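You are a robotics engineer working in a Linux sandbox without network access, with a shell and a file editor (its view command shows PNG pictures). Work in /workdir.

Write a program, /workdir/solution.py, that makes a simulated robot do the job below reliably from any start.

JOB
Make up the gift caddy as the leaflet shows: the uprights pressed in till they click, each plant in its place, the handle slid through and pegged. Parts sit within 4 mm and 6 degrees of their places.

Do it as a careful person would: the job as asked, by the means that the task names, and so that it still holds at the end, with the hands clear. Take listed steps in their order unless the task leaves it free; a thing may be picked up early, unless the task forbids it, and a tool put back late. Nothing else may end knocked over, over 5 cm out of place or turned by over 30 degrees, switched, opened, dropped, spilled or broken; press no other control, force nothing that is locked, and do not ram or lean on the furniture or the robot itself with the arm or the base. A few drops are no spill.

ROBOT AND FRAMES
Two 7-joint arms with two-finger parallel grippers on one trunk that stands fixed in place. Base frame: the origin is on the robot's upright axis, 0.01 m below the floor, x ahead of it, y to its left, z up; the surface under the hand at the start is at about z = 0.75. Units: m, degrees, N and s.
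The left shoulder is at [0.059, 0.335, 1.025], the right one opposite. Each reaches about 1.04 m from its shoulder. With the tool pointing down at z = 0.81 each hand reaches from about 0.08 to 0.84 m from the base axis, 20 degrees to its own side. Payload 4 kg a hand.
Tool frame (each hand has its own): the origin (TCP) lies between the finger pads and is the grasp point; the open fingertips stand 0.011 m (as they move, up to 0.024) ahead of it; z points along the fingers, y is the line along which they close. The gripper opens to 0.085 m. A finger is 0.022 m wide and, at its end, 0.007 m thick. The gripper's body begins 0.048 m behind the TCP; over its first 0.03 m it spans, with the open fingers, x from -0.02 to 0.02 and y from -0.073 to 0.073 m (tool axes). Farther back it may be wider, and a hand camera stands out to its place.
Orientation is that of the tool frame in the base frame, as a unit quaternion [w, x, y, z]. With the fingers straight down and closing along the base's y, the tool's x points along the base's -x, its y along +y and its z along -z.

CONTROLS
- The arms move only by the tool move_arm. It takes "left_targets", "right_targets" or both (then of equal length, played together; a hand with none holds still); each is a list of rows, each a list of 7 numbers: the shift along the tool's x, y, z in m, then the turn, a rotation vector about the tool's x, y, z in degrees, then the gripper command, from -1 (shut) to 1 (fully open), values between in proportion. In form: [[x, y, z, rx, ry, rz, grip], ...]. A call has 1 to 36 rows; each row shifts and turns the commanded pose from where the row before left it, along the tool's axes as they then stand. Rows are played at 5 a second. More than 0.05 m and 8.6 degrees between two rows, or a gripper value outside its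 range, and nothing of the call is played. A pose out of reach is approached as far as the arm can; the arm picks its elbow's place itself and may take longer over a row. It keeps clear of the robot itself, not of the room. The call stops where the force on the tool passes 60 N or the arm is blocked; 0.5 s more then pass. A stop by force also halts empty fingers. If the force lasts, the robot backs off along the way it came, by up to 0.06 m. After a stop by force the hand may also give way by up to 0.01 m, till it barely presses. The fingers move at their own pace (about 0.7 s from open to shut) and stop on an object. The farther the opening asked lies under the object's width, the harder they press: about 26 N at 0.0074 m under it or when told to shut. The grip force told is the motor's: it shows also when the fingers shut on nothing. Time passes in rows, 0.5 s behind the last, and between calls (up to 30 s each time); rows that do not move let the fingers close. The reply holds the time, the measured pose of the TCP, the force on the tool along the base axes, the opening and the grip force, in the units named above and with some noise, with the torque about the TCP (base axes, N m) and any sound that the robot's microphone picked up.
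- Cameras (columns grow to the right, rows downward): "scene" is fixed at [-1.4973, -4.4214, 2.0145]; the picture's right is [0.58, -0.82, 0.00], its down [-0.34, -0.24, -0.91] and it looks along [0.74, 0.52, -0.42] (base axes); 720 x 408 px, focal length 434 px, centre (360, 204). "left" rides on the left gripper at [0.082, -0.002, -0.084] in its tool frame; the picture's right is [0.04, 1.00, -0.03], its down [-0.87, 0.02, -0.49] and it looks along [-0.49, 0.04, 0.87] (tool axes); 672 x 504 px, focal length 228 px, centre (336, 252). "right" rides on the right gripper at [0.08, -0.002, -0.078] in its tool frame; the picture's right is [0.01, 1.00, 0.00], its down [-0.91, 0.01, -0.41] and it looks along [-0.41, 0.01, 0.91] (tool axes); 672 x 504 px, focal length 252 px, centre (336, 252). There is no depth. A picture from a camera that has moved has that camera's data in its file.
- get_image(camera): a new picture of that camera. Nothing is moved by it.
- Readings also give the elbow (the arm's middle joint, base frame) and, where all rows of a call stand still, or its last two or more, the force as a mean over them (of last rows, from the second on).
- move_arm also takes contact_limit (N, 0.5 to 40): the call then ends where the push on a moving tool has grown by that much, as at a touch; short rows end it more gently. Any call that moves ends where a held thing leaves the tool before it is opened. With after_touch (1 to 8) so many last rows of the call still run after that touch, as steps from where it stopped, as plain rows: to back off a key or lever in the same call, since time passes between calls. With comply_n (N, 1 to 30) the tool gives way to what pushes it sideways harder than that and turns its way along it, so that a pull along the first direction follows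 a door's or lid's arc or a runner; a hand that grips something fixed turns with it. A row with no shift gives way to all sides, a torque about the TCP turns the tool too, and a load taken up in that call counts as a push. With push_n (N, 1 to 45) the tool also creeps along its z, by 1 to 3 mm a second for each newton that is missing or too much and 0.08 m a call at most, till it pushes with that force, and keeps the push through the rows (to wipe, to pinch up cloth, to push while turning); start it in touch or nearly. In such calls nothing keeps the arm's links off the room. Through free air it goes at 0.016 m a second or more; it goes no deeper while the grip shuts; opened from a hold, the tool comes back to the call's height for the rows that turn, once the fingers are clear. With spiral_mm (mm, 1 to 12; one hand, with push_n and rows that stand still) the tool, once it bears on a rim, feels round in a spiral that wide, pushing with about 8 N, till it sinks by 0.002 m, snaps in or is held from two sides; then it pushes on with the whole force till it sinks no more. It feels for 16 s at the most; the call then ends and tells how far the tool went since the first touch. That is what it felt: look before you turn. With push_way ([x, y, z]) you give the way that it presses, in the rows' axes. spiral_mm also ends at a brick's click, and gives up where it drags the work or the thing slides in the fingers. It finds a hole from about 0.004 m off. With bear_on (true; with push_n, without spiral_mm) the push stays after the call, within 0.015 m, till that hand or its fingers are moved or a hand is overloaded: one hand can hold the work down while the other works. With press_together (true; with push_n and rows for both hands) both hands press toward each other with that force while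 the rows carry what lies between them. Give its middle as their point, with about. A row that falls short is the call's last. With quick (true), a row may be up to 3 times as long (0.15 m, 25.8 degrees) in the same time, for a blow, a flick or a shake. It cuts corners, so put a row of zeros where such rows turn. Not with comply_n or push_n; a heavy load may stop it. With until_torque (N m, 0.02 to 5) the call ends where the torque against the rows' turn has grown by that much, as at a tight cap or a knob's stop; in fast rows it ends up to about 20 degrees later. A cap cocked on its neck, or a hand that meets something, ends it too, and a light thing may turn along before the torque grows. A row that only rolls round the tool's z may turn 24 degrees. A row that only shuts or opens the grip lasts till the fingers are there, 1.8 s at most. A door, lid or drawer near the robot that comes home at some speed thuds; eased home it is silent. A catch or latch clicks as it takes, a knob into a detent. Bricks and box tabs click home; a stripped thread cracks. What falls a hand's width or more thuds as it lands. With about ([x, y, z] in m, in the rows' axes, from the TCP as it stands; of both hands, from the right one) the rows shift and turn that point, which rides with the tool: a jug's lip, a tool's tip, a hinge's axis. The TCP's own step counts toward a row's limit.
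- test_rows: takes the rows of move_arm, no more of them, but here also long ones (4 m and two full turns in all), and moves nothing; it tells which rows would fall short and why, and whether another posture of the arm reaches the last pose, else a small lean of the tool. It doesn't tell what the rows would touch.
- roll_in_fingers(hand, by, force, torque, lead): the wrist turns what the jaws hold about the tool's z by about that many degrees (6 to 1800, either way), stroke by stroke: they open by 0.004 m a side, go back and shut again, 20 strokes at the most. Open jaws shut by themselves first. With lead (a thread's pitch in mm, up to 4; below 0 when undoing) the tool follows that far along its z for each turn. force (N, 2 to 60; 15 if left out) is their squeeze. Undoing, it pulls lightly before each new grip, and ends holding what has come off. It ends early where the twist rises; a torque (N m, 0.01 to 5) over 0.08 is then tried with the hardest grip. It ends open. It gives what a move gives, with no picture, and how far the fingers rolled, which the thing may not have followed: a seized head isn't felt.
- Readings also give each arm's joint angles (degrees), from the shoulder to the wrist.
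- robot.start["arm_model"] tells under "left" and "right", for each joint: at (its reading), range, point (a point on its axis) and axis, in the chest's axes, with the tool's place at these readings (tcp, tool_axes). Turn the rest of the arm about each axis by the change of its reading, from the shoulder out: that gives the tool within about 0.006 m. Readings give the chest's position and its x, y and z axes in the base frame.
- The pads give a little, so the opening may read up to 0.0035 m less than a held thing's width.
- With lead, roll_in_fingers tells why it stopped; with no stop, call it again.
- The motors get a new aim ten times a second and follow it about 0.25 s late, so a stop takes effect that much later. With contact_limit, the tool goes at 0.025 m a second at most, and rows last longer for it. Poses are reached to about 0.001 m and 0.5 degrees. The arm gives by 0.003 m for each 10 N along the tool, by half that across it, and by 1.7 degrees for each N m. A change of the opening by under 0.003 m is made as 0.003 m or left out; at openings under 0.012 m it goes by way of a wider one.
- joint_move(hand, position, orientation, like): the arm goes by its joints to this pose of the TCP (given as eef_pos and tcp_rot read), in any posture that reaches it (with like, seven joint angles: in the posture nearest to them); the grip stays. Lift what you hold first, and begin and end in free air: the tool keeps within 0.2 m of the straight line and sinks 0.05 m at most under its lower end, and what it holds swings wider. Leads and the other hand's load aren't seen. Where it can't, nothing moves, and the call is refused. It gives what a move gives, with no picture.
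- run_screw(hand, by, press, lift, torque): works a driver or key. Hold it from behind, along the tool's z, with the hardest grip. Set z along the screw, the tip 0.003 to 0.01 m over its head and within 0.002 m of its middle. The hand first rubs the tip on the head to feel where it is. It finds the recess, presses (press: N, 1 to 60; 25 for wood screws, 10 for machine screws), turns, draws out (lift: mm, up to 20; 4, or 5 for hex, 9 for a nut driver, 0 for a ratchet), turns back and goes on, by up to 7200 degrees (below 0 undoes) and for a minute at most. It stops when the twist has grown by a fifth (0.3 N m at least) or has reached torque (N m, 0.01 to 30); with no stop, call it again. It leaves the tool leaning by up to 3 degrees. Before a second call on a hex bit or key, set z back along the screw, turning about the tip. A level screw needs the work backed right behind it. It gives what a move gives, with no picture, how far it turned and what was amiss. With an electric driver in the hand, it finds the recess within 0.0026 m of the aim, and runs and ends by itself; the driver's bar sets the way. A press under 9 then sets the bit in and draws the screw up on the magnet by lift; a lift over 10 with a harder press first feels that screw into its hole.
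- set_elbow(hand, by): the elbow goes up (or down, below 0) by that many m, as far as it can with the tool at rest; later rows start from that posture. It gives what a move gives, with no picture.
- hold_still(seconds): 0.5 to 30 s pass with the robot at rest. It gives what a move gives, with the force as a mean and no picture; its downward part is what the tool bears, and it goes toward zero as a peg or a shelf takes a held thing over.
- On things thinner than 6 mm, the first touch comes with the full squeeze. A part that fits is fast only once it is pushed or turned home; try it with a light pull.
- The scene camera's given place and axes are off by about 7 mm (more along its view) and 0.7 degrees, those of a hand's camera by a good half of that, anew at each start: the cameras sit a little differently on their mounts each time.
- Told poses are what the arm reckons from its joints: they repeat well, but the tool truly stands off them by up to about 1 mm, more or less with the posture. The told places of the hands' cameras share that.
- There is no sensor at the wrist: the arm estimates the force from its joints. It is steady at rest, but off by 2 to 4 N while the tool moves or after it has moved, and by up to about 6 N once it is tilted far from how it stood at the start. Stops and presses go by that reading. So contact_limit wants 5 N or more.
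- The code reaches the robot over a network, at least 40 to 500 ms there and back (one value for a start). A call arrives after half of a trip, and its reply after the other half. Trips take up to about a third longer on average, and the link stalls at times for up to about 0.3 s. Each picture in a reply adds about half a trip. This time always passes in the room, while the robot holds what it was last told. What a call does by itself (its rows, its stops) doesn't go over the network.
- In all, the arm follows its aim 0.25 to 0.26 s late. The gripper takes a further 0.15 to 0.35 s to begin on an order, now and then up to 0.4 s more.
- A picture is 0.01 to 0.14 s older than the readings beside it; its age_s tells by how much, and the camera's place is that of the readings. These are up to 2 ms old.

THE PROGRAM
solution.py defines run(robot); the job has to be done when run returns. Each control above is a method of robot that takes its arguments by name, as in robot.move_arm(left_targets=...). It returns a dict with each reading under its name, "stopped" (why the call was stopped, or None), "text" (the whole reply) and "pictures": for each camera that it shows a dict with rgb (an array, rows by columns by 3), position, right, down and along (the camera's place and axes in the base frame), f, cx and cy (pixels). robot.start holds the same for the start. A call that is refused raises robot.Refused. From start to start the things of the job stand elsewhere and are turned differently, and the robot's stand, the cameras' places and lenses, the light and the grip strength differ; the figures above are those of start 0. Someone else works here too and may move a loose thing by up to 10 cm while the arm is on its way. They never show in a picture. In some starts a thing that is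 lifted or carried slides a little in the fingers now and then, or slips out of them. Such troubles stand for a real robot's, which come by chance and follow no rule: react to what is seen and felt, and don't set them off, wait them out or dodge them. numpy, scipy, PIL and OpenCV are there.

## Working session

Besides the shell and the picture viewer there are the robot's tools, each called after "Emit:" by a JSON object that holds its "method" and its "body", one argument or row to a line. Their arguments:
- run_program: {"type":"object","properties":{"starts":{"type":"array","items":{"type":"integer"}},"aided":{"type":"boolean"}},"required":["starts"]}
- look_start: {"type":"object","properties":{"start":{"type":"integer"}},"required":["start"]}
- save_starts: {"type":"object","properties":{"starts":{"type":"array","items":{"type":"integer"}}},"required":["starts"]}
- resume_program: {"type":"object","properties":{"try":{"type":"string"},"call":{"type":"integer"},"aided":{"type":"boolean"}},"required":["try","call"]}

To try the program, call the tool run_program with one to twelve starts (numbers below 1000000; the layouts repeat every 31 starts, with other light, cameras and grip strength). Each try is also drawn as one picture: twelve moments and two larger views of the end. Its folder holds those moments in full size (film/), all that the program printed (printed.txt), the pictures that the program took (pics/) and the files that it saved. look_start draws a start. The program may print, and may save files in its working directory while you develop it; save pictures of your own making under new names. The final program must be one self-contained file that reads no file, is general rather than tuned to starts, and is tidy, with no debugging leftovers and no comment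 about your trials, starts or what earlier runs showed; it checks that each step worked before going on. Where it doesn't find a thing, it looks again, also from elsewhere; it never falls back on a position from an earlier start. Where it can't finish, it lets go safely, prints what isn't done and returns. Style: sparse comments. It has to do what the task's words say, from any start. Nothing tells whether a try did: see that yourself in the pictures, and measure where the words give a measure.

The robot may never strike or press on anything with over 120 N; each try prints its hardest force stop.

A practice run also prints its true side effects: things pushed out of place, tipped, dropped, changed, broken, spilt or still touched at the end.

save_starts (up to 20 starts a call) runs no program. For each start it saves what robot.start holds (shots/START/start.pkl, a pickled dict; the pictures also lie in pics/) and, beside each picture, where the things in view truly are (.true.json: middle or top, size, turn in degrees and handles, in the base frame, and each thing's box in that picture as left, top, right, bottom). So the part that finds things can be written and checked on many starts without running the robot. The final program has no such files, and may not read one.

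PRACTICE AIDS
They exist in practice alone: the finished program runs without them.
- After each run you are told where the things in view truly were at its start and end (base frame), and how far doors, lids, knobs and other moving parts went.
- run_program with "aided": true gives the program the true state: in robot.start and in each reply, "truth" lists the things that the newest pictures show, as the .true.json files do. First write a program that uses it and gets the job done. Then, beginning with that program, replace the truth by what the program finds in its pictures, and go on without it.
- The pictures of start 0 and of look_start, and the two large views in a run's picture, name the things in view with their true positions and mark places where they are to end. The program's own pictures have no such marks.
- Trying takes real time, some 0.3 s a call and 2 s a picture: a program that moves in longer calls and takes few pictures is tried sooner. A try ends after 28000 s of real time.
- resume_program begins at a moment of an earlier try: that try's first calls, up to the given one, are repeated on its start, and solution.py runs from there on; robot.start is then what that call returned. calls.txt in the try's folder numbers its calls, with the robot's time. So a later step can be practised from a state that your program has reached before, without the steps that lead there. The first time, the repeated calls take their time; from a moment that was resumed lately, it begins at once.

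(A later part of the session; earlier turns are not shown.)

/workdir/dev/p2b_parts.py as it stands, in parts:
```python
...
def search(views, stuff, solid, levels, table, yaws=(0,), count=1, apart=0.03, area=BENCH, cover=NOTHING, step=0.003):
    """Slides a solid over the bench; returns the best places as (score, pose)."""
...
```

Emit:
{"method": "run_program", "body": {
  "starts": [45,67,34,38,50,64,66,40,41,47,48,37],
  "aided": true
}}

```text
start 45: the program ran to its end; ended at 1309 s after 635 calls; force stops 0; side effects: none; picture: runs/033_start45/film.png
truly, at the start (base frame, m): plant caddy middle [0.691, -0.283, 0.762], turned -72.0 degrees; mini heather middle [0.783, -0.054, 0.81], turned -23.0 degrees; mini cyclamen middle [0.708, 0.156, 0.799], turned -114.0 degrees; mini heather middle [0.561, -0.072, 0.807], turned -100.0 degrees; mini heather middle [0.582, 0.154, 0.807], turned 102.0 degrees; mini cyclamen middle [0.547, 0.05, 0.799], turned -85.0 degrees; mini heather middle [0.759, 0.058, 0.81], turned -121.0 degrees; handle peg middle [0.511, -0.38, 0.764], turned -97.0 degrees; handle peg middle [0.7, -0.546, 0.764], turned 39.0 degrees; handle bar middle [0.502, -0.123, 0.753], turned 90.0 degrees; handle upright middle [0.623, -0.516, 0.837], turned 91.0 degrees; handle upright middle [0.624, -0.578, 0.837], turned 91.0 degrees; parts holder middle [0.624, -0.588, 0.756], turned -89.0 degrees
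truly, at the end (base frame, m): plant caddy middle [0.691, -0.284, 0.762], turned -72.0 degrees; mini heather middle [0.75, -0.332, 0.815], turned -96.0 degrees; mini cyclamen middle [0.732, -0.27, 0.805], turned -153.0 degrees; mini heather middle [0.67, -0.358, 0.813], turned -71.0 degrees; mini heather middle [0.712, -0.21, 0.813], turned 105.0 degrees; mini cyclamen middle [0.652, -0.296, 0.805], turned 131.0 degrees; mini heather middle [0.63, -0.235, 0.815], turned -121.0 degrees; handle peg middle [0.652, -0.164, 0.905], turned -79.0 degrees; handle bar middle [0.691, -0.285, 0.901], turned 108.0 degrees; handle upright middle [0.658, -0.181, 0.839], turned 108.0 degrees; handle upright middle [0.724, -0.387, 0.839], turned 108.0 degrees
truly, parts that move: card punnet right inner wall turns from 90 (shut) to 0 (open) degrees: -0 at the start, -0 to -0 on the way, -0 at the end; card punnet right wall top turns from 90 (shut) to 0 (open) degrees: -0 at the start, -0 to -0 on the way, -0 at the end; card punnet right front ear turns from 90 (shut) to 0 (open) degrees: 0 at the start, 0 to 0 on the way, 0 at the end; card punnet right back ear turns from 90 (shut) to 0 (open) degrees: -0 at the start, -0 to -0 on the way, -0 at the end; card punnet back wall turns from 90 (shut) to 0 (open) degrees: -0 at the start, -0 to -0 on the way, -0 at the end; card punnet right outer wall turns from 90 (shut) to 0 (open) degrees: 0 at the start, 0 to 0 on the way, 0 at the end
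Setback: the red cyclamen slipped out of the fingers
The gift caddy is made up.

start 67: the program ran to its end; ended at 942 s after 533 calls; force stops 0; side effects: none; picture: runs/033_start67/film.png
truly, at the start (base frame, m): plant caddy middle [0.532, -0.196, 0.753], turned 86.0 degrees; mini heather middle [0.666, 0.136, 0.806], turned 52.0 degrees; mini cyclamen middle [0.497, 0.081, 0.795], turned -98.0 degrees; mini heather middle [0.553, 0.019, 0.803], turned 137.0 degrees; mini heather middle [0.683, 0.216, 0.803], turned 109.0 degrees; mini cyclamen middle [0.395, 0.076, 0.795], turned 10.0 degrees; mini heather middle [0.492, 0.192, 0.806], turned 60.0 degrees; handle peg middle [0.407, -0.66, 0.755], turned 146.0 degrees; handle peg middle [0.455, -0.613, 0.755], turned -52.0 degrees; handle bar middle [0.401, -0.133, 0.743], turned 75.0 degrees; handle upright middle [0.62, -0.406, 0.837], turned 53.0 degrees; handle upright middle [0.578, -0.461, 0.837], turned 53.0 degrees; parts holder middle [0.572, -0.469, 0.746], turned -127.0 degrees; leaflet middle [0.862, -0.158, 0.872], turned -105.0 degrees
truly, at the end (base frame, m): plant caddy middle [0.532, -0.196, 0.753], turned 86.0 degrees; mini heather middle [0.491, -0.121, 0.812], turned 33.0 degrees; mini cyclamen middle [0.486, -0.192, 0.801], turned -118.0 degrees; mini heather middle [0.585, -0.126, 0.81], turned 87.0 degrees; mini heather middle [0.48, -0.264, 0.81], turned 44.0 degrees; mini cyclamen middle [0.579, -0.199, 0.801], turned -24.0 degrees; mini heather middle [0.574, -0.272, 0.812], turned -34.0 degrees; handle peg middle [0.523, -0.338, 0.912], turned -173.0 degrees; handle peg middle [0.541, -0.054, 0.912], turned 5.0 degrees; handle bar middle [0.532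, -0.196, 0.908], turned 86.0 degrees; handle upright middle [0.54, -0.075, 0.839], turned 86.0 degrees; handle upright middle [0.524, -0.316, 0.839], turned 86.0 degrees; corner cap middle [0.338, -1.077, 0.85], turned -96.0 degrees; card punnet right front ear middle [0.525, 0.788, 0.733], turned to 0.0 degrees (shut 90.0, open 0.0)
truly, parts that move: card punnet right front ear turns from 90 (shut) to 0 (open) degrees: 0 at the start, 0 to 0 on the way, 0 at the end; card punnet right inner wall turns from 90 (shut) to 0 (open) degrees: -0 at the start, -0 to -0 on the way, -0 at the end; card punnet right wall top turns from 90 (shut) to 0 (open) degrees: -0 at the start, -0 to -0 on the way, -0 at the end; card punnet right outer wall turns from 90 (shut) to 0 (open) degrees: 0 at the start, 0 to 0 on the way, 0 at the end
Setback: the white heather slipped out of the fingers
The gift caddy is made up.

start 34: the program ran to its end; ended at 1062 s after 524 calls; force stops 0; side effects: none; picture: runs/033_start34/film.png
truly, at the start (base frame, m): plant caddy middle [0.734, -0.163, 0.766], turned 89.0 degrees; mini heather middle [0.577, -0.23, 0.818], turned -30.0 degrees; mini cyclamen middle [0.539, 0.066, 0.807], turned -176.0 degrees; mini heather middle [0.788, 0.115, 0.815], turned 59.0 degrees; mini heather middle [0.724, 0.224, 0.815], turned -171.0 degrees; mini cyclamen middle [0.585, -0.014, 0.807], turned -49.0 degrees; mini heather middle [0.66, 0.022, 0.818], turned -120.0 degrees; handle peg middle [0.732, -0.423, 0.768], turned 46.0 degrees; handle peg middle [0.56, -0.381, 0.768], turned 33.0 degrees; handle bar middle [0.519, -0.2, 0.756], turned -83.0 degrees; handle upright middle [0.641, -0.42, 0.848], turned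 99.0 degrees; handle upright middle [0.652, -0.488, 0.848], turned 99.0 degrees; parts holder middle [0.653, -0.498, 0.759], turned -81.0 degrees
truly, at the end (base frame, m): plant caddy middle [0.735, -0.163, 0.766], turned 89.0 degrees; mini heather middle [0.778, -0.236, 0.825], turned -2.0 degrees; mini cyclamen middle [0.781, -0.162, 0.813], turned -178.0 degrees; mini heather middle [0.687, -0.232, 0.822], turned -47.0 degrees; mini heather middle [0.783, -0.091, 0.822], turned -138.0 degrees; mini cyclamen middle [0.689, -0.161, 0.813], turned -66.0 degrees; mini heather middle [0.689, -0.088, 0.825], turned -80.0 degrees; handle peg middle [0.732, -0.302, 0.923], turned 105.0 degrees; handle bar middle [0.734, -0.162, 0.918], turned -91.0 degrees; handle upright middle [0.737, -0.044, 0.851], turned 89.0 degrees; handle upright middle [0.732, -0.282, 0.851], turned 89.0 degrees; baby pumpkin middle [0.461, 0.616, 0.764], turned 99.0 degrees
truly, parts that move: card punnet right front ear turns from 90 (shut) to 0 (open) degrees: 0 at the start, 0 to 0 on the way, 0 at the end; card punnet front wall turns from 90 (shut) to 0 (open) degrees: -0 at the start, -0 to -0 on the way, -0 at the end; card punnet right inner wall turns from 90 (shut) to 0 (open) degrees: -0 at the start, -0 to -0 on the way, -0 at the end; card punnet right outer wall turns from 90 (shut) to 0 (open) degrees: 0 at the start, 0 to 0 on the way, 0 at the end; card punnet right wall top turns from 90 (shut) to 0 (open) degrees: -0 at the start, -0 to -0 on the way, -0 at the end
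The gift caddy is made up.

start 38: the program ran to its end; ended at 1681 s after 660 calls; force stops 0; side effects: none; picture: runs/033_start38/film.png
truly, at the start (base frame, m): plant caddy middle [0.724, -0.287, 0.754], turned -91.0 degrees; mini heather middle [0.777, 0.186, 0.805], turned -177.0 degrees; mini cyclamen middle [0.571, 0.05, 0.794], turned -55.0 degrees; mini heather middle [0.607, 0.158, 0.802], turned 173.0 degrees; mini heather middle [0.72, 0.089, 0.802], turned -114.0 degrees; mini cyclamen middle [0.825, -0.018, 0.794], turned 103.0 degrees; mini heather middle [0.67, -0.089, 0.805], turned 114.0 degrees; handle peg middle [0.587, -0.71, 0.756], turned -159.0 degrees; handle peg middle [0.644, -0.525, 0.756], turned 54.0 degrees; handle bar middle [0.566, -0.3, 0.744], turned -83.0 degrees; handle upright middle [0.736, -0.475, 0.835], turned 82.0 degrees; handle upright middle [0.73, -0.542, 0.835], turned 84.0 degrees; parts holder middle [0.729, -0.552, 0.747], turned -96.0 degrees
truly, at the end (base frame, m): plant caddy middle [0.725, -0.288, 0.754], turned -91.0 degrees; mini heather middle [0.68, -0.218, 0.811], turned 163.0 degrees; mini cyclamen middle [0.77, -0.289, 0.8], turned -101.0 degrees; mini heather middle [0.911, 0.031, 0.763], turned 112.0 degrees; mini heather middle [0.771, -0.219, 0.809], turned -118.0 degrees; mini cyclamen middle [0.68, -0.288, 0.8], turned 117.0 degrees; mini heather middle [0.769, -0.359, 0.811], turned 97.0 degrees; handle peg middle [0.587, -0.71, 0.756], turned -159.0 degrees; handle peg middle [0.644, -0.525, 0.756], turned 54.0 degrees; handle bar middle [0.566, -0.3, 0.744], turned -83.0 degrees; handle upright middle [0.727, -0.171, 0.837], turned -91.0 degrees; handle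 upright middle [0.722, -0.404, 0.837], turned 89.0 degrees
truly, parts that move: card punnet right inner wall turns from 90 (shut) to 0 (open) degrees: -0 at the start, -0 to -0 on the way, -0 at the end; card punnet right wall top turns from 90 (shut) to 0 (open) degrees: -0 at the start, -0 to -0 on the way, -0 at the end; card punnet right front ear turns from 90 (shut) to 0 (open) degrees: 0 at the start, 0 to 0 on the way, 0 at the end; card punnet right outer wall turns from 90 (shut) to 0 (open) degrees: 0 at the start, 0 to 0 on the way, 0 at the end; card punnet right back ear turns from 90 (shut) to 0 (open) degrees: -0 at the start, -0 to -0 on the way, -0 at the end
Setback: the purple heather slipped out of the fingers
Setback: the white heather slipped out of the fingers
Setback: the white heather: out of reach
Setback: the white heather: out of reach
Setback: the white heather: out of reach
Setback: the white heather: out of reach
Setback: the white heather: out of reach
Not in place: white heather (step 4), handle (step 5), peg (step 6), peg (step 6)

start 50: the program ran to its end; ended at 900 s after 494 calls; force stops 0; side effects: none; picture: runs/033_start50/film.png
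truly, at the start (base frame, m): plant caddy middle [0.725, -0.132, 0.752], turned 115.0 degrees; mini heather middle [0.583, 0.202, 0.8], turned 147.0 degrees; mini cyclamen middle [0.632, 0.303, 0.789], turned 100.0 degrees; mini heather middle [0.714, 0.243, 0.797], turned -90.0 degrees; mini heather middle [0.509, 0.278, 0.797], turned 169.0 degrees; mini cyclamen middle [0.656, 0.076, 0.789], turned 29.0 degrees; mini heather middle [0.569, 0.117, 0.8], turned 158.0 degrees; handle peg middle [0.551, -0.575, 0.753], turned 65.0 degrees; handle peg middle [0.528, -0.419, 0.753], turned -29.0 degrees; handle bar middle [0.554, -0.16, 0.742], turned -85.0 degrees; handle upright middle [0.719, -0.366, 0.827], turned 133.0 degrees; handle upright middle [0.762, -0.412, 0.827], turned 133.0 degrees; parts holder middle [0.769, -0.419, 0.745], turned -47.0 degrees
truly, at the end (base frame, m): plant caddy middle [0.726, -0.132, 0.752], turned 115.0 degrees; mini heather middle [0.661, -0.088, 0.805], turned 172.0 degrees; mini cyclamen middle [0.687, -0.15, 0.795], turned 32.0 degrees; mini heather middle [0.715, -0.208, 0.803], turned -88.0 degrees; mini heather middle [0.737, -0.054, 0.803], turned 151.0 degrees; mini cyclamen middle [0.765, -0.114, 0.795], turned 10.0 degrees; mini heather middle [0.792, -0.172, 0.805], turned 77.0 degrees; handle peg middle [0.671, -0.014, 0.896], turned -4.0 degrees; handle bar middle [0.726, -0.131, 0.892], turned -65.0 degrees; handle upright middle [0.772, -0.231, 0.829], turned 115.0 degrees; handle upright middle [0.68, -0.032, 0.829], turned 115.0 degrees; card punnet right front ear middle [0.494, 0.775, 0.734], turned to 0.0 degrees (shut 90.0, open 0.0); baby pumpkin middle [0.475, 0.58, 0.751], turned 13.0 degrees
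truly, parts that move: card punnet right front ear turns from 90 (shut) to 0 (open) degrees: 0 at the start, 0 to 0 on the way, 0 at the end; card punnet right inner wall turns from 90 (shut) to 0 (open) degrees: -0 at the start, -0 to -0 on the way, -0 at the end; card punnet right wall top turns from 90 (shut) to 0 (open) degrees: -0 at the start, -0 to -0 on the way, -0 at the end; card punnet right outer wall turns from 90 (shut) to 0 (open) degrees: 0 at the start, 0 to 0 on the way, 0 at the end; card punnet right back ear turns from 90 (shut) to 0 (open) degrees: -0 at the start, -0 to -0 on the way, -0 at the end; card punnet back wall turns from 90 (shut) to 0 (open) degrees: -0 at the start, -0 to -0 on the way, -0 at the end
The gift caddy is made up.

start 64: the program ran to its end; ended at 858 s after 467 calls; force stops 0; side effects: none; picture: runs/033_start64/film.png
truly, at the start (base frame, m): plant caddy middle [0.67, -0.259, 0.751], turned 161.0 degrees; mini heather middle [0.777, 0.13, 0.802], turned 49.0 degrees; mini cyclamen middle [0.553, -0.082, 0.791], turned 157.0 degrees; mini heather middle [0.683, -0.007, 0.799], turned -106.0 degrees; mini heather middle [0.567, 0.01, 0.799], turned -166.0 degrees; mini cyclamen middle [0.64, 0.167, 0.791], turned -147.0 degrees; mini heather middle [0.71, -0.08, 0.802], turned -33.0 degrees; handle peg middle [0.661, -0.405, 0.752], turned 97.0 degrees; handle peg middle [0.609, -0.362, 0.752], turned 20.0 degrees; handle bar middle [0.451, -0.136, 0.741], turned -103.0 degrees; handle upright middle [0.522, -0.445, 0.831], turned 90.0 degrees; handle upright middle [0.522, -0.512, 0.831], turned 90.0 degrees; parts holder middle [0.522, -0.522, 0.744], turned -90.0 degrees
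truly, at the end (base frame, m): plant caddy middle [0.67, -0.259, 0.751], turned 161.0 degrees; mini heather middle [0.59, -0.278, 0.808], turned 90.0 degrees; mini cyclamen middle [0.686, -0.217, 0.797], turned 138.0 degrees; mini heather middle [0.722, -0.324, 0.805], turned -141.0 degrees; mini heather middle [0.619, -0.194, 0.805], turned -138.0 degrees; mini cyclamen middle [0.656, -0.3, 0.797], turned 162.0 degrees; mini heather middle [0.752, -0.239, 0.808], turned -97.0 degrees; handle peg middle [0.54, -0.213, 0.904], turned 91.0 degrees; handle bar middle [0.669, -0.259, 0.9], turned -19.0 degrees; handle upright middle [0.56, -0.221, 0.833], turned 161.0 degrees; handle upright middle [0.78, -0.297, 0.833], turned 161.0 degrees; baby pumpkin middle [0.525, 0.6, 0.749], turned 97.0 degrees
truly, parts that move: card punnet right front ear turns from 90 (shut) to 0 (open) degrees: 0 at the start, 0 to 0 on the way, 0 at the end; card punnet right inner wall turns from 90 (shut) to 0 (open) degrees: -0 at the start, -0 to -0 on the way, -0 at the end
The gift caddy is made up.

start 66: the program ran to its end; ended at 1308 s after 633 calls; force stops 0; side effects: caddy plant3 on the floor; picture: runs/033_start66/film.png
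truly, at the start (base frame, m): plant caddy middle [0.686, -0.099, 0.763], turned -117.0 degrees; mini heather middle [0.599, 0.227, 0.812], turned -127.0 degrees; mini cyclamen middle [0.498, 0.219, 0.801], turned 99.0 degrees; mini heather middle [0.571, 0.117, 0.809], turned -173.0 degrees; mini heather middle [0.466, 0.331, 0.809], turned 178.0 degrees; mini cyclamen middle [0.617, 0.372, 0.801], turned -77.0 degrees; mini heather middle [0.685, 0.236, 0.812], turned -96.0 degrees; handle peg middle [0.474, -0.179, 0.765], turned -136.0 degrees; handle peg middle [0.751, -0.394, 0.765], turned 41.0 degrees; handle bar middle [0.512, -0.083, 0.753], turned -81.0 degrees; handle upright middle [0.511, -0.337, 0.84], turned 119.0 degrees; handle upright middle [0.541, -0.393, 0.84], turned 119.0 degrees; parts holder middle [0.546, -0.402, 0.756], turned -61.0 degrees
truly, at the end (base frame, m): plant caddy middle [0.686, -0.098, 0.763], turned -117.0 degrees; mini heather middle [0.693, -0.178, 0.818], turned -121.0 degrees; mini cyclamen middle [0.725, -0.119, 0.807], turned 84.0 degrees; mini heather middle [0.753, -0.058, 0.815], turned 160.0 degrees; mini heather middle [0.255, -0.337, 0.031], turned -76.0 degrees; mini cyclamen middle [0.646, -0.079, 0.807], turned -149.0 degrees; mini heather middle [0.677, -0.02, 0.818], turned 161.0 degrees; handle peg middle [0.474, -0.179, 0.765], turned -136.0 degrees; handle bar middle [0.512, -0.083, 0.753], turned -81.0 degrees; handle upright middle [0.635, -0.198, 0.842], turned 63.0 degrees; handle upright middle [0.736, 0.001, 0.842], turned 63.0 degrees; baby pumpkin middle [0.48, 0.697, 0.762], turned 126.0 degrees; card punnet right front ear middle [0.406, 0.854, 0.745], turned to 0.0 degrees (shut 90.0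, open 0.0); card punnet right inner wall middle [0.492, 0.799, 0.745], turned to -0.0 degrees (shut 90.0, open 0.0); card punnet right wall top middle [0.488, 0.828, 0.745], turned to -0.0 degrees (shut 90.0, open 0.0); card punnet right outer wall middle [0.485, 0.857, 0.745], turned to 0.0 degrees (shut 90.0, open 0.0)
truly, parts that move: card punnet right front ear turns from 90 (shut) to 0 (open) degrees: 0 at the start, 0 to 0 on the way, 0 at the end; card punnet right inner wall turns from 90 (shut) to 0 (open) degrees: -0 at the start, -0 to -0 on the way, -0 at the end; card punnet right wall top turns from 90 (shut) to 0 (open) degrees: -0 at the start, -0 to -0 on the way, -0 at the end; card punnet right outer wall turns from 90 (shut) to 0 (open) degrees: 0 at the start, 0 to 0 on the way, 0 at the end
Setback: the purple heather slipped out of the fingers
Setback: the purple heather slipped out of the fingers
Setback: the white heather slipped out of the fingers
Setback: the white heather: out of reach
Setback: the fingers didn't close on the white heather
Setback: the fingers didn't close on the white heather
Setback: the white heather: out of reach
Not in place: white heather (step 4), handle (step 5), peg (step 6), peg (step 6)

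start 40: the program ran to its end; ended at 1078 s after 490 calls; force stops 0; side effects: none; picture: runs/033_start40/film.png
truly, at the start (base frame, m): plant caddy middle [0.655, -0.126, 0.753], turned 94.0 degrees; mini heather middle [0.686, 0.151, 0.805], turned 75.0 degrees; mini cyclamen middle [0.494, 0.12, 0.794], turned 71.0 degrees; mini heather middle [0.598, 0.111, 0.802], turned 154.0 degrees; mini heather middle [0.633, 0.321, 0.802], turned 177.0 degrees; mini cyclamen middle [0.69, 0.057, 0.794], turned -81.0 degrees; mini heather middle [0.719, 0.262, 0.805], turned 178.0 degrees; handle peg middle [0.53, -0.53, 0.754], turned 10.0 degrees; handle peg middle [0.607, -0.373, 0.754], turned -66.0 degrees; handle bar middle [0.49, -0.135, 0.742], turned -86.0 degrees; handle upright middle [0.713, -0.327, 0.835], turned 89.0 degrees; handle upright middle [0.711, -0.396, 0.835], turned 89.0 degrees; parts holder middle [0.711, -0.406, 0.745], turned -91.0 degrees
truly, at the end (base frame, m): plant caddy middle [0.655, -0.126, 0.753], turned 94.0 degrees; mini heather middle [0.705, -0.196, 0.811], turned -38.0 degrees; mini cyclamen middle [0.702, -0.123, 0.8], turned 14.0 degrees; mini heather middle [0.696, -0.052, 0.808], turned 129.0 degrees; mini heather middle [0.614, -0.2, 0.808], turned 123.0 degrees; mini cyclamen middle [0.609, -0.129, 0.8], turned -78.0 degrees; mini heather middle [0.604, -0.056, 0.811], turned -150.0 degrees; handle peg middle [0.646, 0.013, 0.91], turned 13.0 degrees; handle peg middle [0.664, -0.268, 0.91], turned -32.0 degrees; handle bar middle [0.655, -0.127, 0.906], turned -86.0 degrees; handle upright middle [0.663, -0.246, 0.837], turned 94.0 degrees; handle upright middle [0.647, -0.007,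 0.837], turned 94.0 degrees; baby pumpkin middle [0.479, 0.677, 0.75], turned 20.0 degrees
truly, parts that move: card punnet right front ear turns from 90 (shut) to 0 (open) degrees: 0 at the start, 0 to 0 on the way, 0 at the end; card punnet right inner wall turns from 90 (shut) to 0 (open) degrees: -0 at the start, -0 to -0 on the way, -0 at the end; card punnet right wall top turns from 90 (shut) to 0 (open) degrees: -0 at the start, -0 to -0 on the way, -0 at the end; card punnet right outer wall turns from 90 (shut) to 0 (open) degrees: 0 at the start, 0 to 0 on the way, 0 at the end
The gift caddy is made up.

start 41: the program ran to its end; ended at 1172 s after 650 calls; force stops 0; side effects: none; picture: runs/033_start41/film.png
truly, at the start (base frame, m): plant caddy middle [0.687, -0.124, 0.768], turned -84.0 degrees; mini heather middle [0.546, 0.281, 0.821], turned 6.0 degrees; mini cyclamen middle [0.882, 0.236, 0.809], turned -84.0 degrees; mini heather middle [0.483, 0.123, 0.818], turned 136.0 degrees; mini heather middle [0.729, 0.332, 0.818], turned -112.0 degrees; mini cyclamen middle [0.649, 0.057, 0.809], turned -143.0 degrees; mini heather middle [0.666, 0.195, 0.821], turned 105.0 degrees; handle peg middle [0.717, -0.382, 0.77], turned -146.0 degrees; handle peg middle [0.776, -0.388, 0.77], turned 88.0 degrees; handle bar middle [0.552, -0.156, 0.757], turned -87.0 degrees; handle upright middle [0.634, -0.372, 0.851], turned 88.0 degrees; handle upright middle [0.631, -0.441, 0.851], turned 88.0 degrees
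truly, at the end (base frame, m): plant caddy middle [0.687, -0.124, 0.768], turned -84.0 degrees; mini heather middle [0.634, -0.059, 0.827], turned 46.0 degrees; mini cyclamen middle [0.641, -0.13, 0.816], turned -108.0 degrees; mini heather middle [0.726, -0.049, 0.824], turned 98.0 degrees; mini heather middle [0.649, -0.201, 0.824], turned 180.0 degrees; mini cyclamen middle [0.734, -0.117, 0.816], turned -148.0 degrees; mini heather middle [0.74, -0.191, 0.827], turned 127.0 degrees; handle peg middle [0.672, 0.016, 0.927], turned -54.0 degrees; handle peg middle [0.702, -0.264, 0.927], turned 174.0 degrees; handle bar middle [0.688, -0.124, 0.922], turned -84.0 degrees; handle upright middle [0.7, -0.244, 0.853], turned 96.0 degrees; handle upright middle [0.675, -0.005, 0.853], turned 96.0 degrees; baby pumpkin middle [0.483, 0.645, 0.765], turned 75.0 degrees; card punnet right front ear middle [0.511, 0.813, 0.748], turned to 0.0 degrees (shut 90.0, open 0.0)
truly, parts that move: card punnet right front ear turns from 90 (shut) to 0 (open) degrees: 0 at the start, 0 to 0 on the way, 0 at the end; card punnet right inner wall turns from 90 (shut) to 0 (open) degrees: -0 at the start, -0 to -0 on the way, -0 at the end; card punnet right wall top turns from 90 (shut) to 0 (open) degrees: -0 at the start, -0 to -0 on the way, -0 at the end; card punnet right back ear turns from 90 (shut) to 0 (open) degrees: -0 at the start, -0 to -0 on the way, -0 at the end
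Setback: the red cyclamen slipped out of the fingers
Setback: the purple heather slipped out of the fingers
The gift caddy is made up.

start 47: the program ran to its end; ended at 882 s after 485 calls; force stops 0; side effects: none; picture: runs/033_start47/film.png
truly, at the start (base frame, m): plant caddy middle [0.634, -0.137, 0.757], turned -102.0 degrees; mini heather middle [0.721, 0.253, 0.808], turned 37.0 degrees; mini cyclamen middle [0.822, 0.11, 0.797], turned 165.0 degrees; mini heather middle [0.465, 0.287, 0.805], turned 156.0 degrees; mini heather middle [0.488, -0.004, 0.805], turned -93.0 degrees; mini cyclamen middle [0.563, 0.268, 0.797], turned 51.0 degrees; mini heather middle [0.619, 0.092, 0.808], turned -138.0 degrees; handle peg middle [0.405, -0.434, 0.758], turned -89.0 degrees; handle peg middle [0.748, -0.285, 0.758], turned -43.0 degrees; handle bar middle [0.463, -0.217, 0.746], turned 78.0 degrees; handle upright middle [0.591, -0.323, 0.838], turned 67.0 degrees; handle upright middle [0.564, -0.386, 0.838], turned 67.0 degrees; parts holder middle [0.56, -0.395, 0.749], turned -113.0 degrees
truly, at the end (base frame, m): plant caddy middle [0.634, -0.137, 0.757], turned -102.0 degrees; mini heather middle [0.603, -0.059, 0.815], turned 10.0 degrees; mini cyclamen middle [0.59, -0.128, 0.803], turned 78.0 degrees; mini heather middle [0.575, -0.196, 0.812], turned 90.0 degrees; mini heather middle [0.693, -0.077, 0.812], turned -137.0 degrees; mini cyclamen middle [0.677, -0.146, 0.803], turned 55.0 degrees; mini heather middle [0.665, -0.216, 0.815], turned 106.0 degrees; handle peg middle [0.662, -0.001, 0.913], turned -101.0 degrees; handle bar middle [0.634, -0.137, 0.908], turned -102.0 degrees; handle upright middle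 [0.658, -0.021, 0.84], turned 78.0 degrees; handle upright middle [0.61, -0.253, 0.84], turned 78.0 degrees; corner cap middle [0.437, -1.03, 0.849], turned -95.0 degrees
truly, parts that move: card punnet right front ear turns from 90 (shut) to 0 (open) degrees: 0 at the start, 0 to 0 on the way, 0 at the end; card punnet right inner wall turns from 90 (shut) to 0 (open) degrees: -0 at the start, -0 to -0 on the way, -0 at the end; card punnet right outer wall turns from 90 (shut) to 0 (open) degrees: 0 at the start, 0 to 0 on the way, 0 at the end
The gift caddy is made up.

start 48: the program ran to its end; ended at 949 s after 471 calls; force stops 0; side effects: none; picture: runs/033_start48/film.png
truly, at the start (base frame, m): plant caddy middle [0.639, -0.117, 0.75], turned 3.0 degrees; mini heather middle [0.77, 0.221, 0.799], turned 45.0 degrees; mini cyclamen middle [0.472, 0.192, 0.788], turned 92.0 degrees; mini heather middle [0.537, 0.266, 0.796], turned -154.0 degrees; mini heather middle [0.553, 0.119, 0.796], turned -79.0 degrees; mini cyclamen middle [0.709, 0.07, 0.788], turned -52.0 degrees; mini heather middle [0.583, 0.025, 0.799], turned 138.0 degrees; handle peg middle [0.548, -0.415, 0.751], turned -66.0 degrees; handle peg middle [0.644, -0.54, 0.751], turned 154.0 degrees; handle bar middle [0.447, -0.195, 0.74], turned -90.0 degrees; handle upright middle [0.703, -0.349, 0.827], turned 82.0 degrees; handle upright middle [0.694, -0.412, 0.827], turned 82.0 degrees; parts holder middle [0.693, -0.422, 0.743], turned -98.0 degrees
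truly, at the end (base frame, m): plant caddy middle [0.639, -0.117, 0.75], turned 3.0 degrees; mini heather middle [0.703, -0.071, 0.804], turned 33.0 degrees; mini cyclamen middle [0.641, -0.161, 0.794], turned 50.0 degrees; mini heather middle [0.572, -0.078, 0.802], turned -176.0 degrees; mini heather middle [0.708, -0.157, 0.802], turned -91.0 degrees; mini cyclamen middle [0.638, -0.074, 0.794], turned -62.0 degrees; mini heather middle [0.574, -0.163, 0.804], turned 141.0 degrees; handle peg middle [0.769, -0.11, 0.897], turned -19.0 degrees; handle peg middle [0.508, -0.123, 0.897], turned 82.0 degrees; handle bar middle [0.639, -0.117, 0.892], turned 3.0 degrees; handle upright middle [0.75, -0.111, 0.829], turned 3.0 degrees; handle upright middle [0.528, -0.122, 0.829], turned -177.0 degrees; baby pumpkin middle [0.518, 0.713, 0.749], turned 66.0 degrees
truly, parts that move: card punnet right inner wall turns from 90 (shut) to 0 (open) degrees: -0 at the start, -0 to -0 on the way, -0 at the end; card punnet right outer wall turns from 90 (shut) to 0 (open) degrees: 0 at the start, 0 to 0 on the way, 0 at the end
The gift caddy is made up.

start 37: the program ran to its end; ended at 1624 s after 765 calls; force stops 0; side effects: none; picture: runs/033_start37/film.png
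truly, at the start (base frame, m): plant caddy middle [0.64, -0.187, 0.753], turned 134.0 degrees; mini heather middle [0.613, 0.13, 0.805], turned -142.0 degrees; mini cyclamen middle [0.627, 0.264, 0.794], turned -149.0 degrees; mini heather middle [0.645, 0.013, 0.802], turned -165.0 degrees; mini heather middle [0.776, 0.147, 0.802], turned -36.0 degrees; mini cyclamen middle [0.537, 0.282, 0.794], turned 156.0 degrees; mini heather middle [0.528, 0.11, 0.805], turned -31.0 degrees; handle peg middle [0.671, -0.492, 0.754], turned 137.0 degrees; handle peg middle [0.463, -0.374, 0.754], turned -4.0 degrees; handle bar middle [0.452, -0.188, 0.742], turned -96.0 degrees; handle upright middle [0.552, -0.388, 0.835], turned 100.0 degrees; handle upright middle [0.564, -0.456, 0.835], turned 100.0 degrees; parts holder middle [0.566, -0.466, 0.745], turned -80.0 degrees
truly, at the end (base frame, m): plant caddy middle [0.64, -0.187, 0.753], turned 135.0 degrees; mini heather middle [0.558, -0.169, 0.811], turned -127.0 degrees; mini cyclamen middle [0.675, -0.153, 0.8], turned 157.0 degrees; mini heather middle [0.657, -0.272, 0.808], turned -143.0 degrees; mini heather middle [0.623, -0.103, 0.808], turned 54.0 degrees; mini cyclamen middle [0.609, -0.221, 0.8], turned 166.0 degrees; mini heather middle [0.725, -0.205, 0.811], turned -62.0 degrees; handle peg middle [0.541, -0.086, 0.911], turned -19.0 degrees; handle bar middle [0.641, -0.187, 0.906], turned -45.0 degrees; handle upright middle [0.556, -0.102, 0.838], turned 135.0 degrees; handle upright middle [0.725, -0.272, 0.838], turned 135.0 degrees
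truly, parts that move: card punnet right front ear turns from 90 (shut) to 0 (open) degrees: 0 at the start, 0 to 0 on the way, 0 at the end; card punnet right inner wall turns from 90 (shut) to 0 (open) degrees: -0 at the start, -0 to -0 on the way, -0 at the end; card punnet right wall top turns from 90 (shut) to 0 (open) degrees: -0 at the start, -0 to -0 on the way, -0 at the end; card punnet right back ear turns from 90 (shut) to 0 (open) degrees: -0 at the start, -0 to -0 on the way, -0 at the end
Setback: the red cyclamen didn't hold
Setback: the white heather slipped out of the fingers
The gift caddy is made up.
```

```bash
cd /workdir/dev; mkdir -p bak/r033; cp p*.py debug.py bak/r033/; cat > slipstat.py <<'EOF'
import glob,re,sys
rows=[]
for f in sorted(sum((glob.glob(f'/workdir/runs/{a}_start*/log.txt') for a in sys.argv[1:]),[])):
    cur=None
    for l in open(f):
        w=l.split()
        if len(w)<3: continue
        if w[2]=='PLAN':
            m=re.search(r'PLAN (\w+) (.*?) \[.*w(\d+) lean (\S+)',l); cur=dict(run=f.split('/')[3],arm=m[1],name=m[2],lean=int(m[4]),g=None,end=None,slip=False,ev=[]); rows.append(cur)
        elif cur and w[2]=='grip': cur['g']=(int(w[0]),int(w[1]),*map(float,w[3:6]))
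        elif cur and cur['g'] and not cur['end']:
            if 'left the tool' in l: cur['ev'].append((int(w[0])-cur['g'][0],w[3],l[l.rindex('['):].strip()))
            if w[2]=='poise' or 'TROUBLE' in l: cur['end']=int(w[1]); cur['slip']='slipped' in l or "didn't hold" in l
rows=[r for r in rows if r['g'] and r['end']]
for n in sorted({r['name'] for r in rows}):
    R=[r for r in rows if r['name']==n]; print(n,len(R),'slips',sum(r['slip'] for r in R),'time',sum(r['end']-r['g'][1] for r in R),{l:(sum(abs(r['lean'])==l for r in R),sum(abs(r['lean'])==l and r['slip'] for r in R)) for l in sorted({abs(r['lean']) for r in R})})
for r in rows:
    if r['slip'] or r['ev']: print(r['run'],r['arm'][0],r['name'][:6],r['lean'],r['g'],'t',r['end']-r['g'][1],r['slip'],r['ev'])
EOF
python slipstat.py 027 028 029 033
```

```text
handle 51 slips 2 time 1444 {0: (4, 0), 12: (31, 2), 24: (7, 0), 36: (9, 0)}
peg 79 slips 1 time 2173 {0: (39, 1), 12: (10, 0), 24: (11, 0), 35: (9, 0), 45: (8, 0), 58: (2, 0)}
purple heather 176 slips 5 time 2593 {0: (59, 0), 12: (56, 1), 24: (29, 0), 36: (10, 1), 50: (22, 3)}
red cyclamen 101 slips 5 time 1478 {0: (27, 0), 12: (27, 2), 24: (27, 2), 36: (18, 1), 50: (1, 0), 80: (1, 0)}
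upright 95 slips 0 time 1214 {0: (33, 0), 12: (33, 0), 24: (28, 0), 36: (1, 0)}
white heather 337 slips 11 time 4165 {0: (224, 0), 12: (48, 4), 24: (28, 5), 36: (25, 1), 50: (4, 0), 65: (5, 1), 80: (2, 0), 110: (1, 0)}
027_start1 r white  36 (294, 504, 48.8, 52.25, 17.2) t 2 True [(1, 'move_arm', '[(41.6, 0.0)]')]
027_start17 r white  24 (283, 532, 45.9, 52.06, 20.1) t 6 True [(1, 'move_arm', '[(42.3, 7.4)]')]
027_start9 l handle -12 (341, 619, 16.6, 16.95, 43.1) t 3 True [(1, 'move_arm', '[(0.0, 21.7)]')]
028_start14 r red cy 12 (131, 272, 51.2, 50.45, 14.7) t 6 True [(2, 'move_arm', '[(43.9, 0.1)]')]
028_start14 r white  12 (256, 542, 48.4, 50.45, 21.3) t 7 True [(3, 'joint_move', '[(42.4, 0.1)]')]
028_start16 r purple 12 (193, 336, 54.3, 55.47, 18.6) t 7 True [(3, 'joint_move', '[(50.0, 0.0)]')]
028_start16 r white  -24 (334, 608, 49.2, 55.47, 18.4) t 4 True [(2, 'move_arm', '[(43.5, 0.1)]')]
028_start16 l red cy 24 (434, 804, 56.8, 55.47, 16.7) t 4 True [(2, 'move_arm', '[(50.3, 0.1)]')]
028_start4 r white  24 (129, 236, 52.8, 52.26, 18.4) t 4 True [(2, 'move_arm', '[(45.6, 0.2)]')]
028_start4 r handle -12 (463, 845, 15.6, 15.78, 31.4) t 4 True [(2, 'move_arm', '[(0.0, 25.7)]')]
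029_start36 r white  -12 (132, 254, 55.6, 56.48, 17.3) t 8 True [(4, 'joint_move', '[(51.2, 0.2)]')]
029_start36 l white  -65 (530, 1068, 56.1, 56.48, 18.0) t 5 True [(2, 'move_arm', '[(50.8, 0.0)]')]
029_start36 r peg 0 (782, 1582, 16.8, 17.05, 24.2) t 3 True [(1, 'move_arm', '[(0.0, 14.7)]')]
033_start37 r red cy 24 (128, 244, 52.3, 56.14, 24.9) t 6 True []
033_start37 r white  12 (228, 462, 55.2, 56.14, 22.0) t 5 True [(2, 'move_arm', '[(49.7, 0.2)]')]
033_start38 r purple -50 (300, 677, 48.8, 54.67, 23.2) t 4 True [(1, 'move_arm', '[(44.0, 0.3)]')]
033_start38 r white  -24 (405, 925, 45.5, 54.67, 31.3) t 8 True [(3, 'joint_move', '[(39.2, 0.1)]')]
033_start41 l red cy 36 (266, 444, 52.8, 56.35, 28.9) t 4 True [(2, 'move_arm', '[(46.3, 0.0)]')]
033_start41 r purple 36 (389, 665, 49.6, 56.35, 17.9) t 3 True [(1, 'move_arm', '[(46.1, 0.1)]')]
033_start45 r red cy 12 (132, 263, 51.3, 50.58, 21.5) t 7 True [(3, 'joint_move', '[(44.7, 0.1)]')]
033_start66 l purple 50 (191, 341, 46.4, 52.23, 17.4) t 2 True [(1, 'move_arm', '[(40.3, 0.2)]')]
033_start66 l purple 50 (252, 468, 51.2, 52.23, 16.8) t 5 True [(2, 'move_arm', '[(46.4, 0.1)]')]
033_start66 l white  -24 (416, 779, 52.5, 52.23, 17.1) t 8 True [(3, 'joint_move', '[(45.4, 0.1)]')]
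033_start67 r white  -12 (126, 222, 55.1, 56.6, 17.1) t 3 True [(1, 'move_arm', '[(61.1, 0.7)]')]
```

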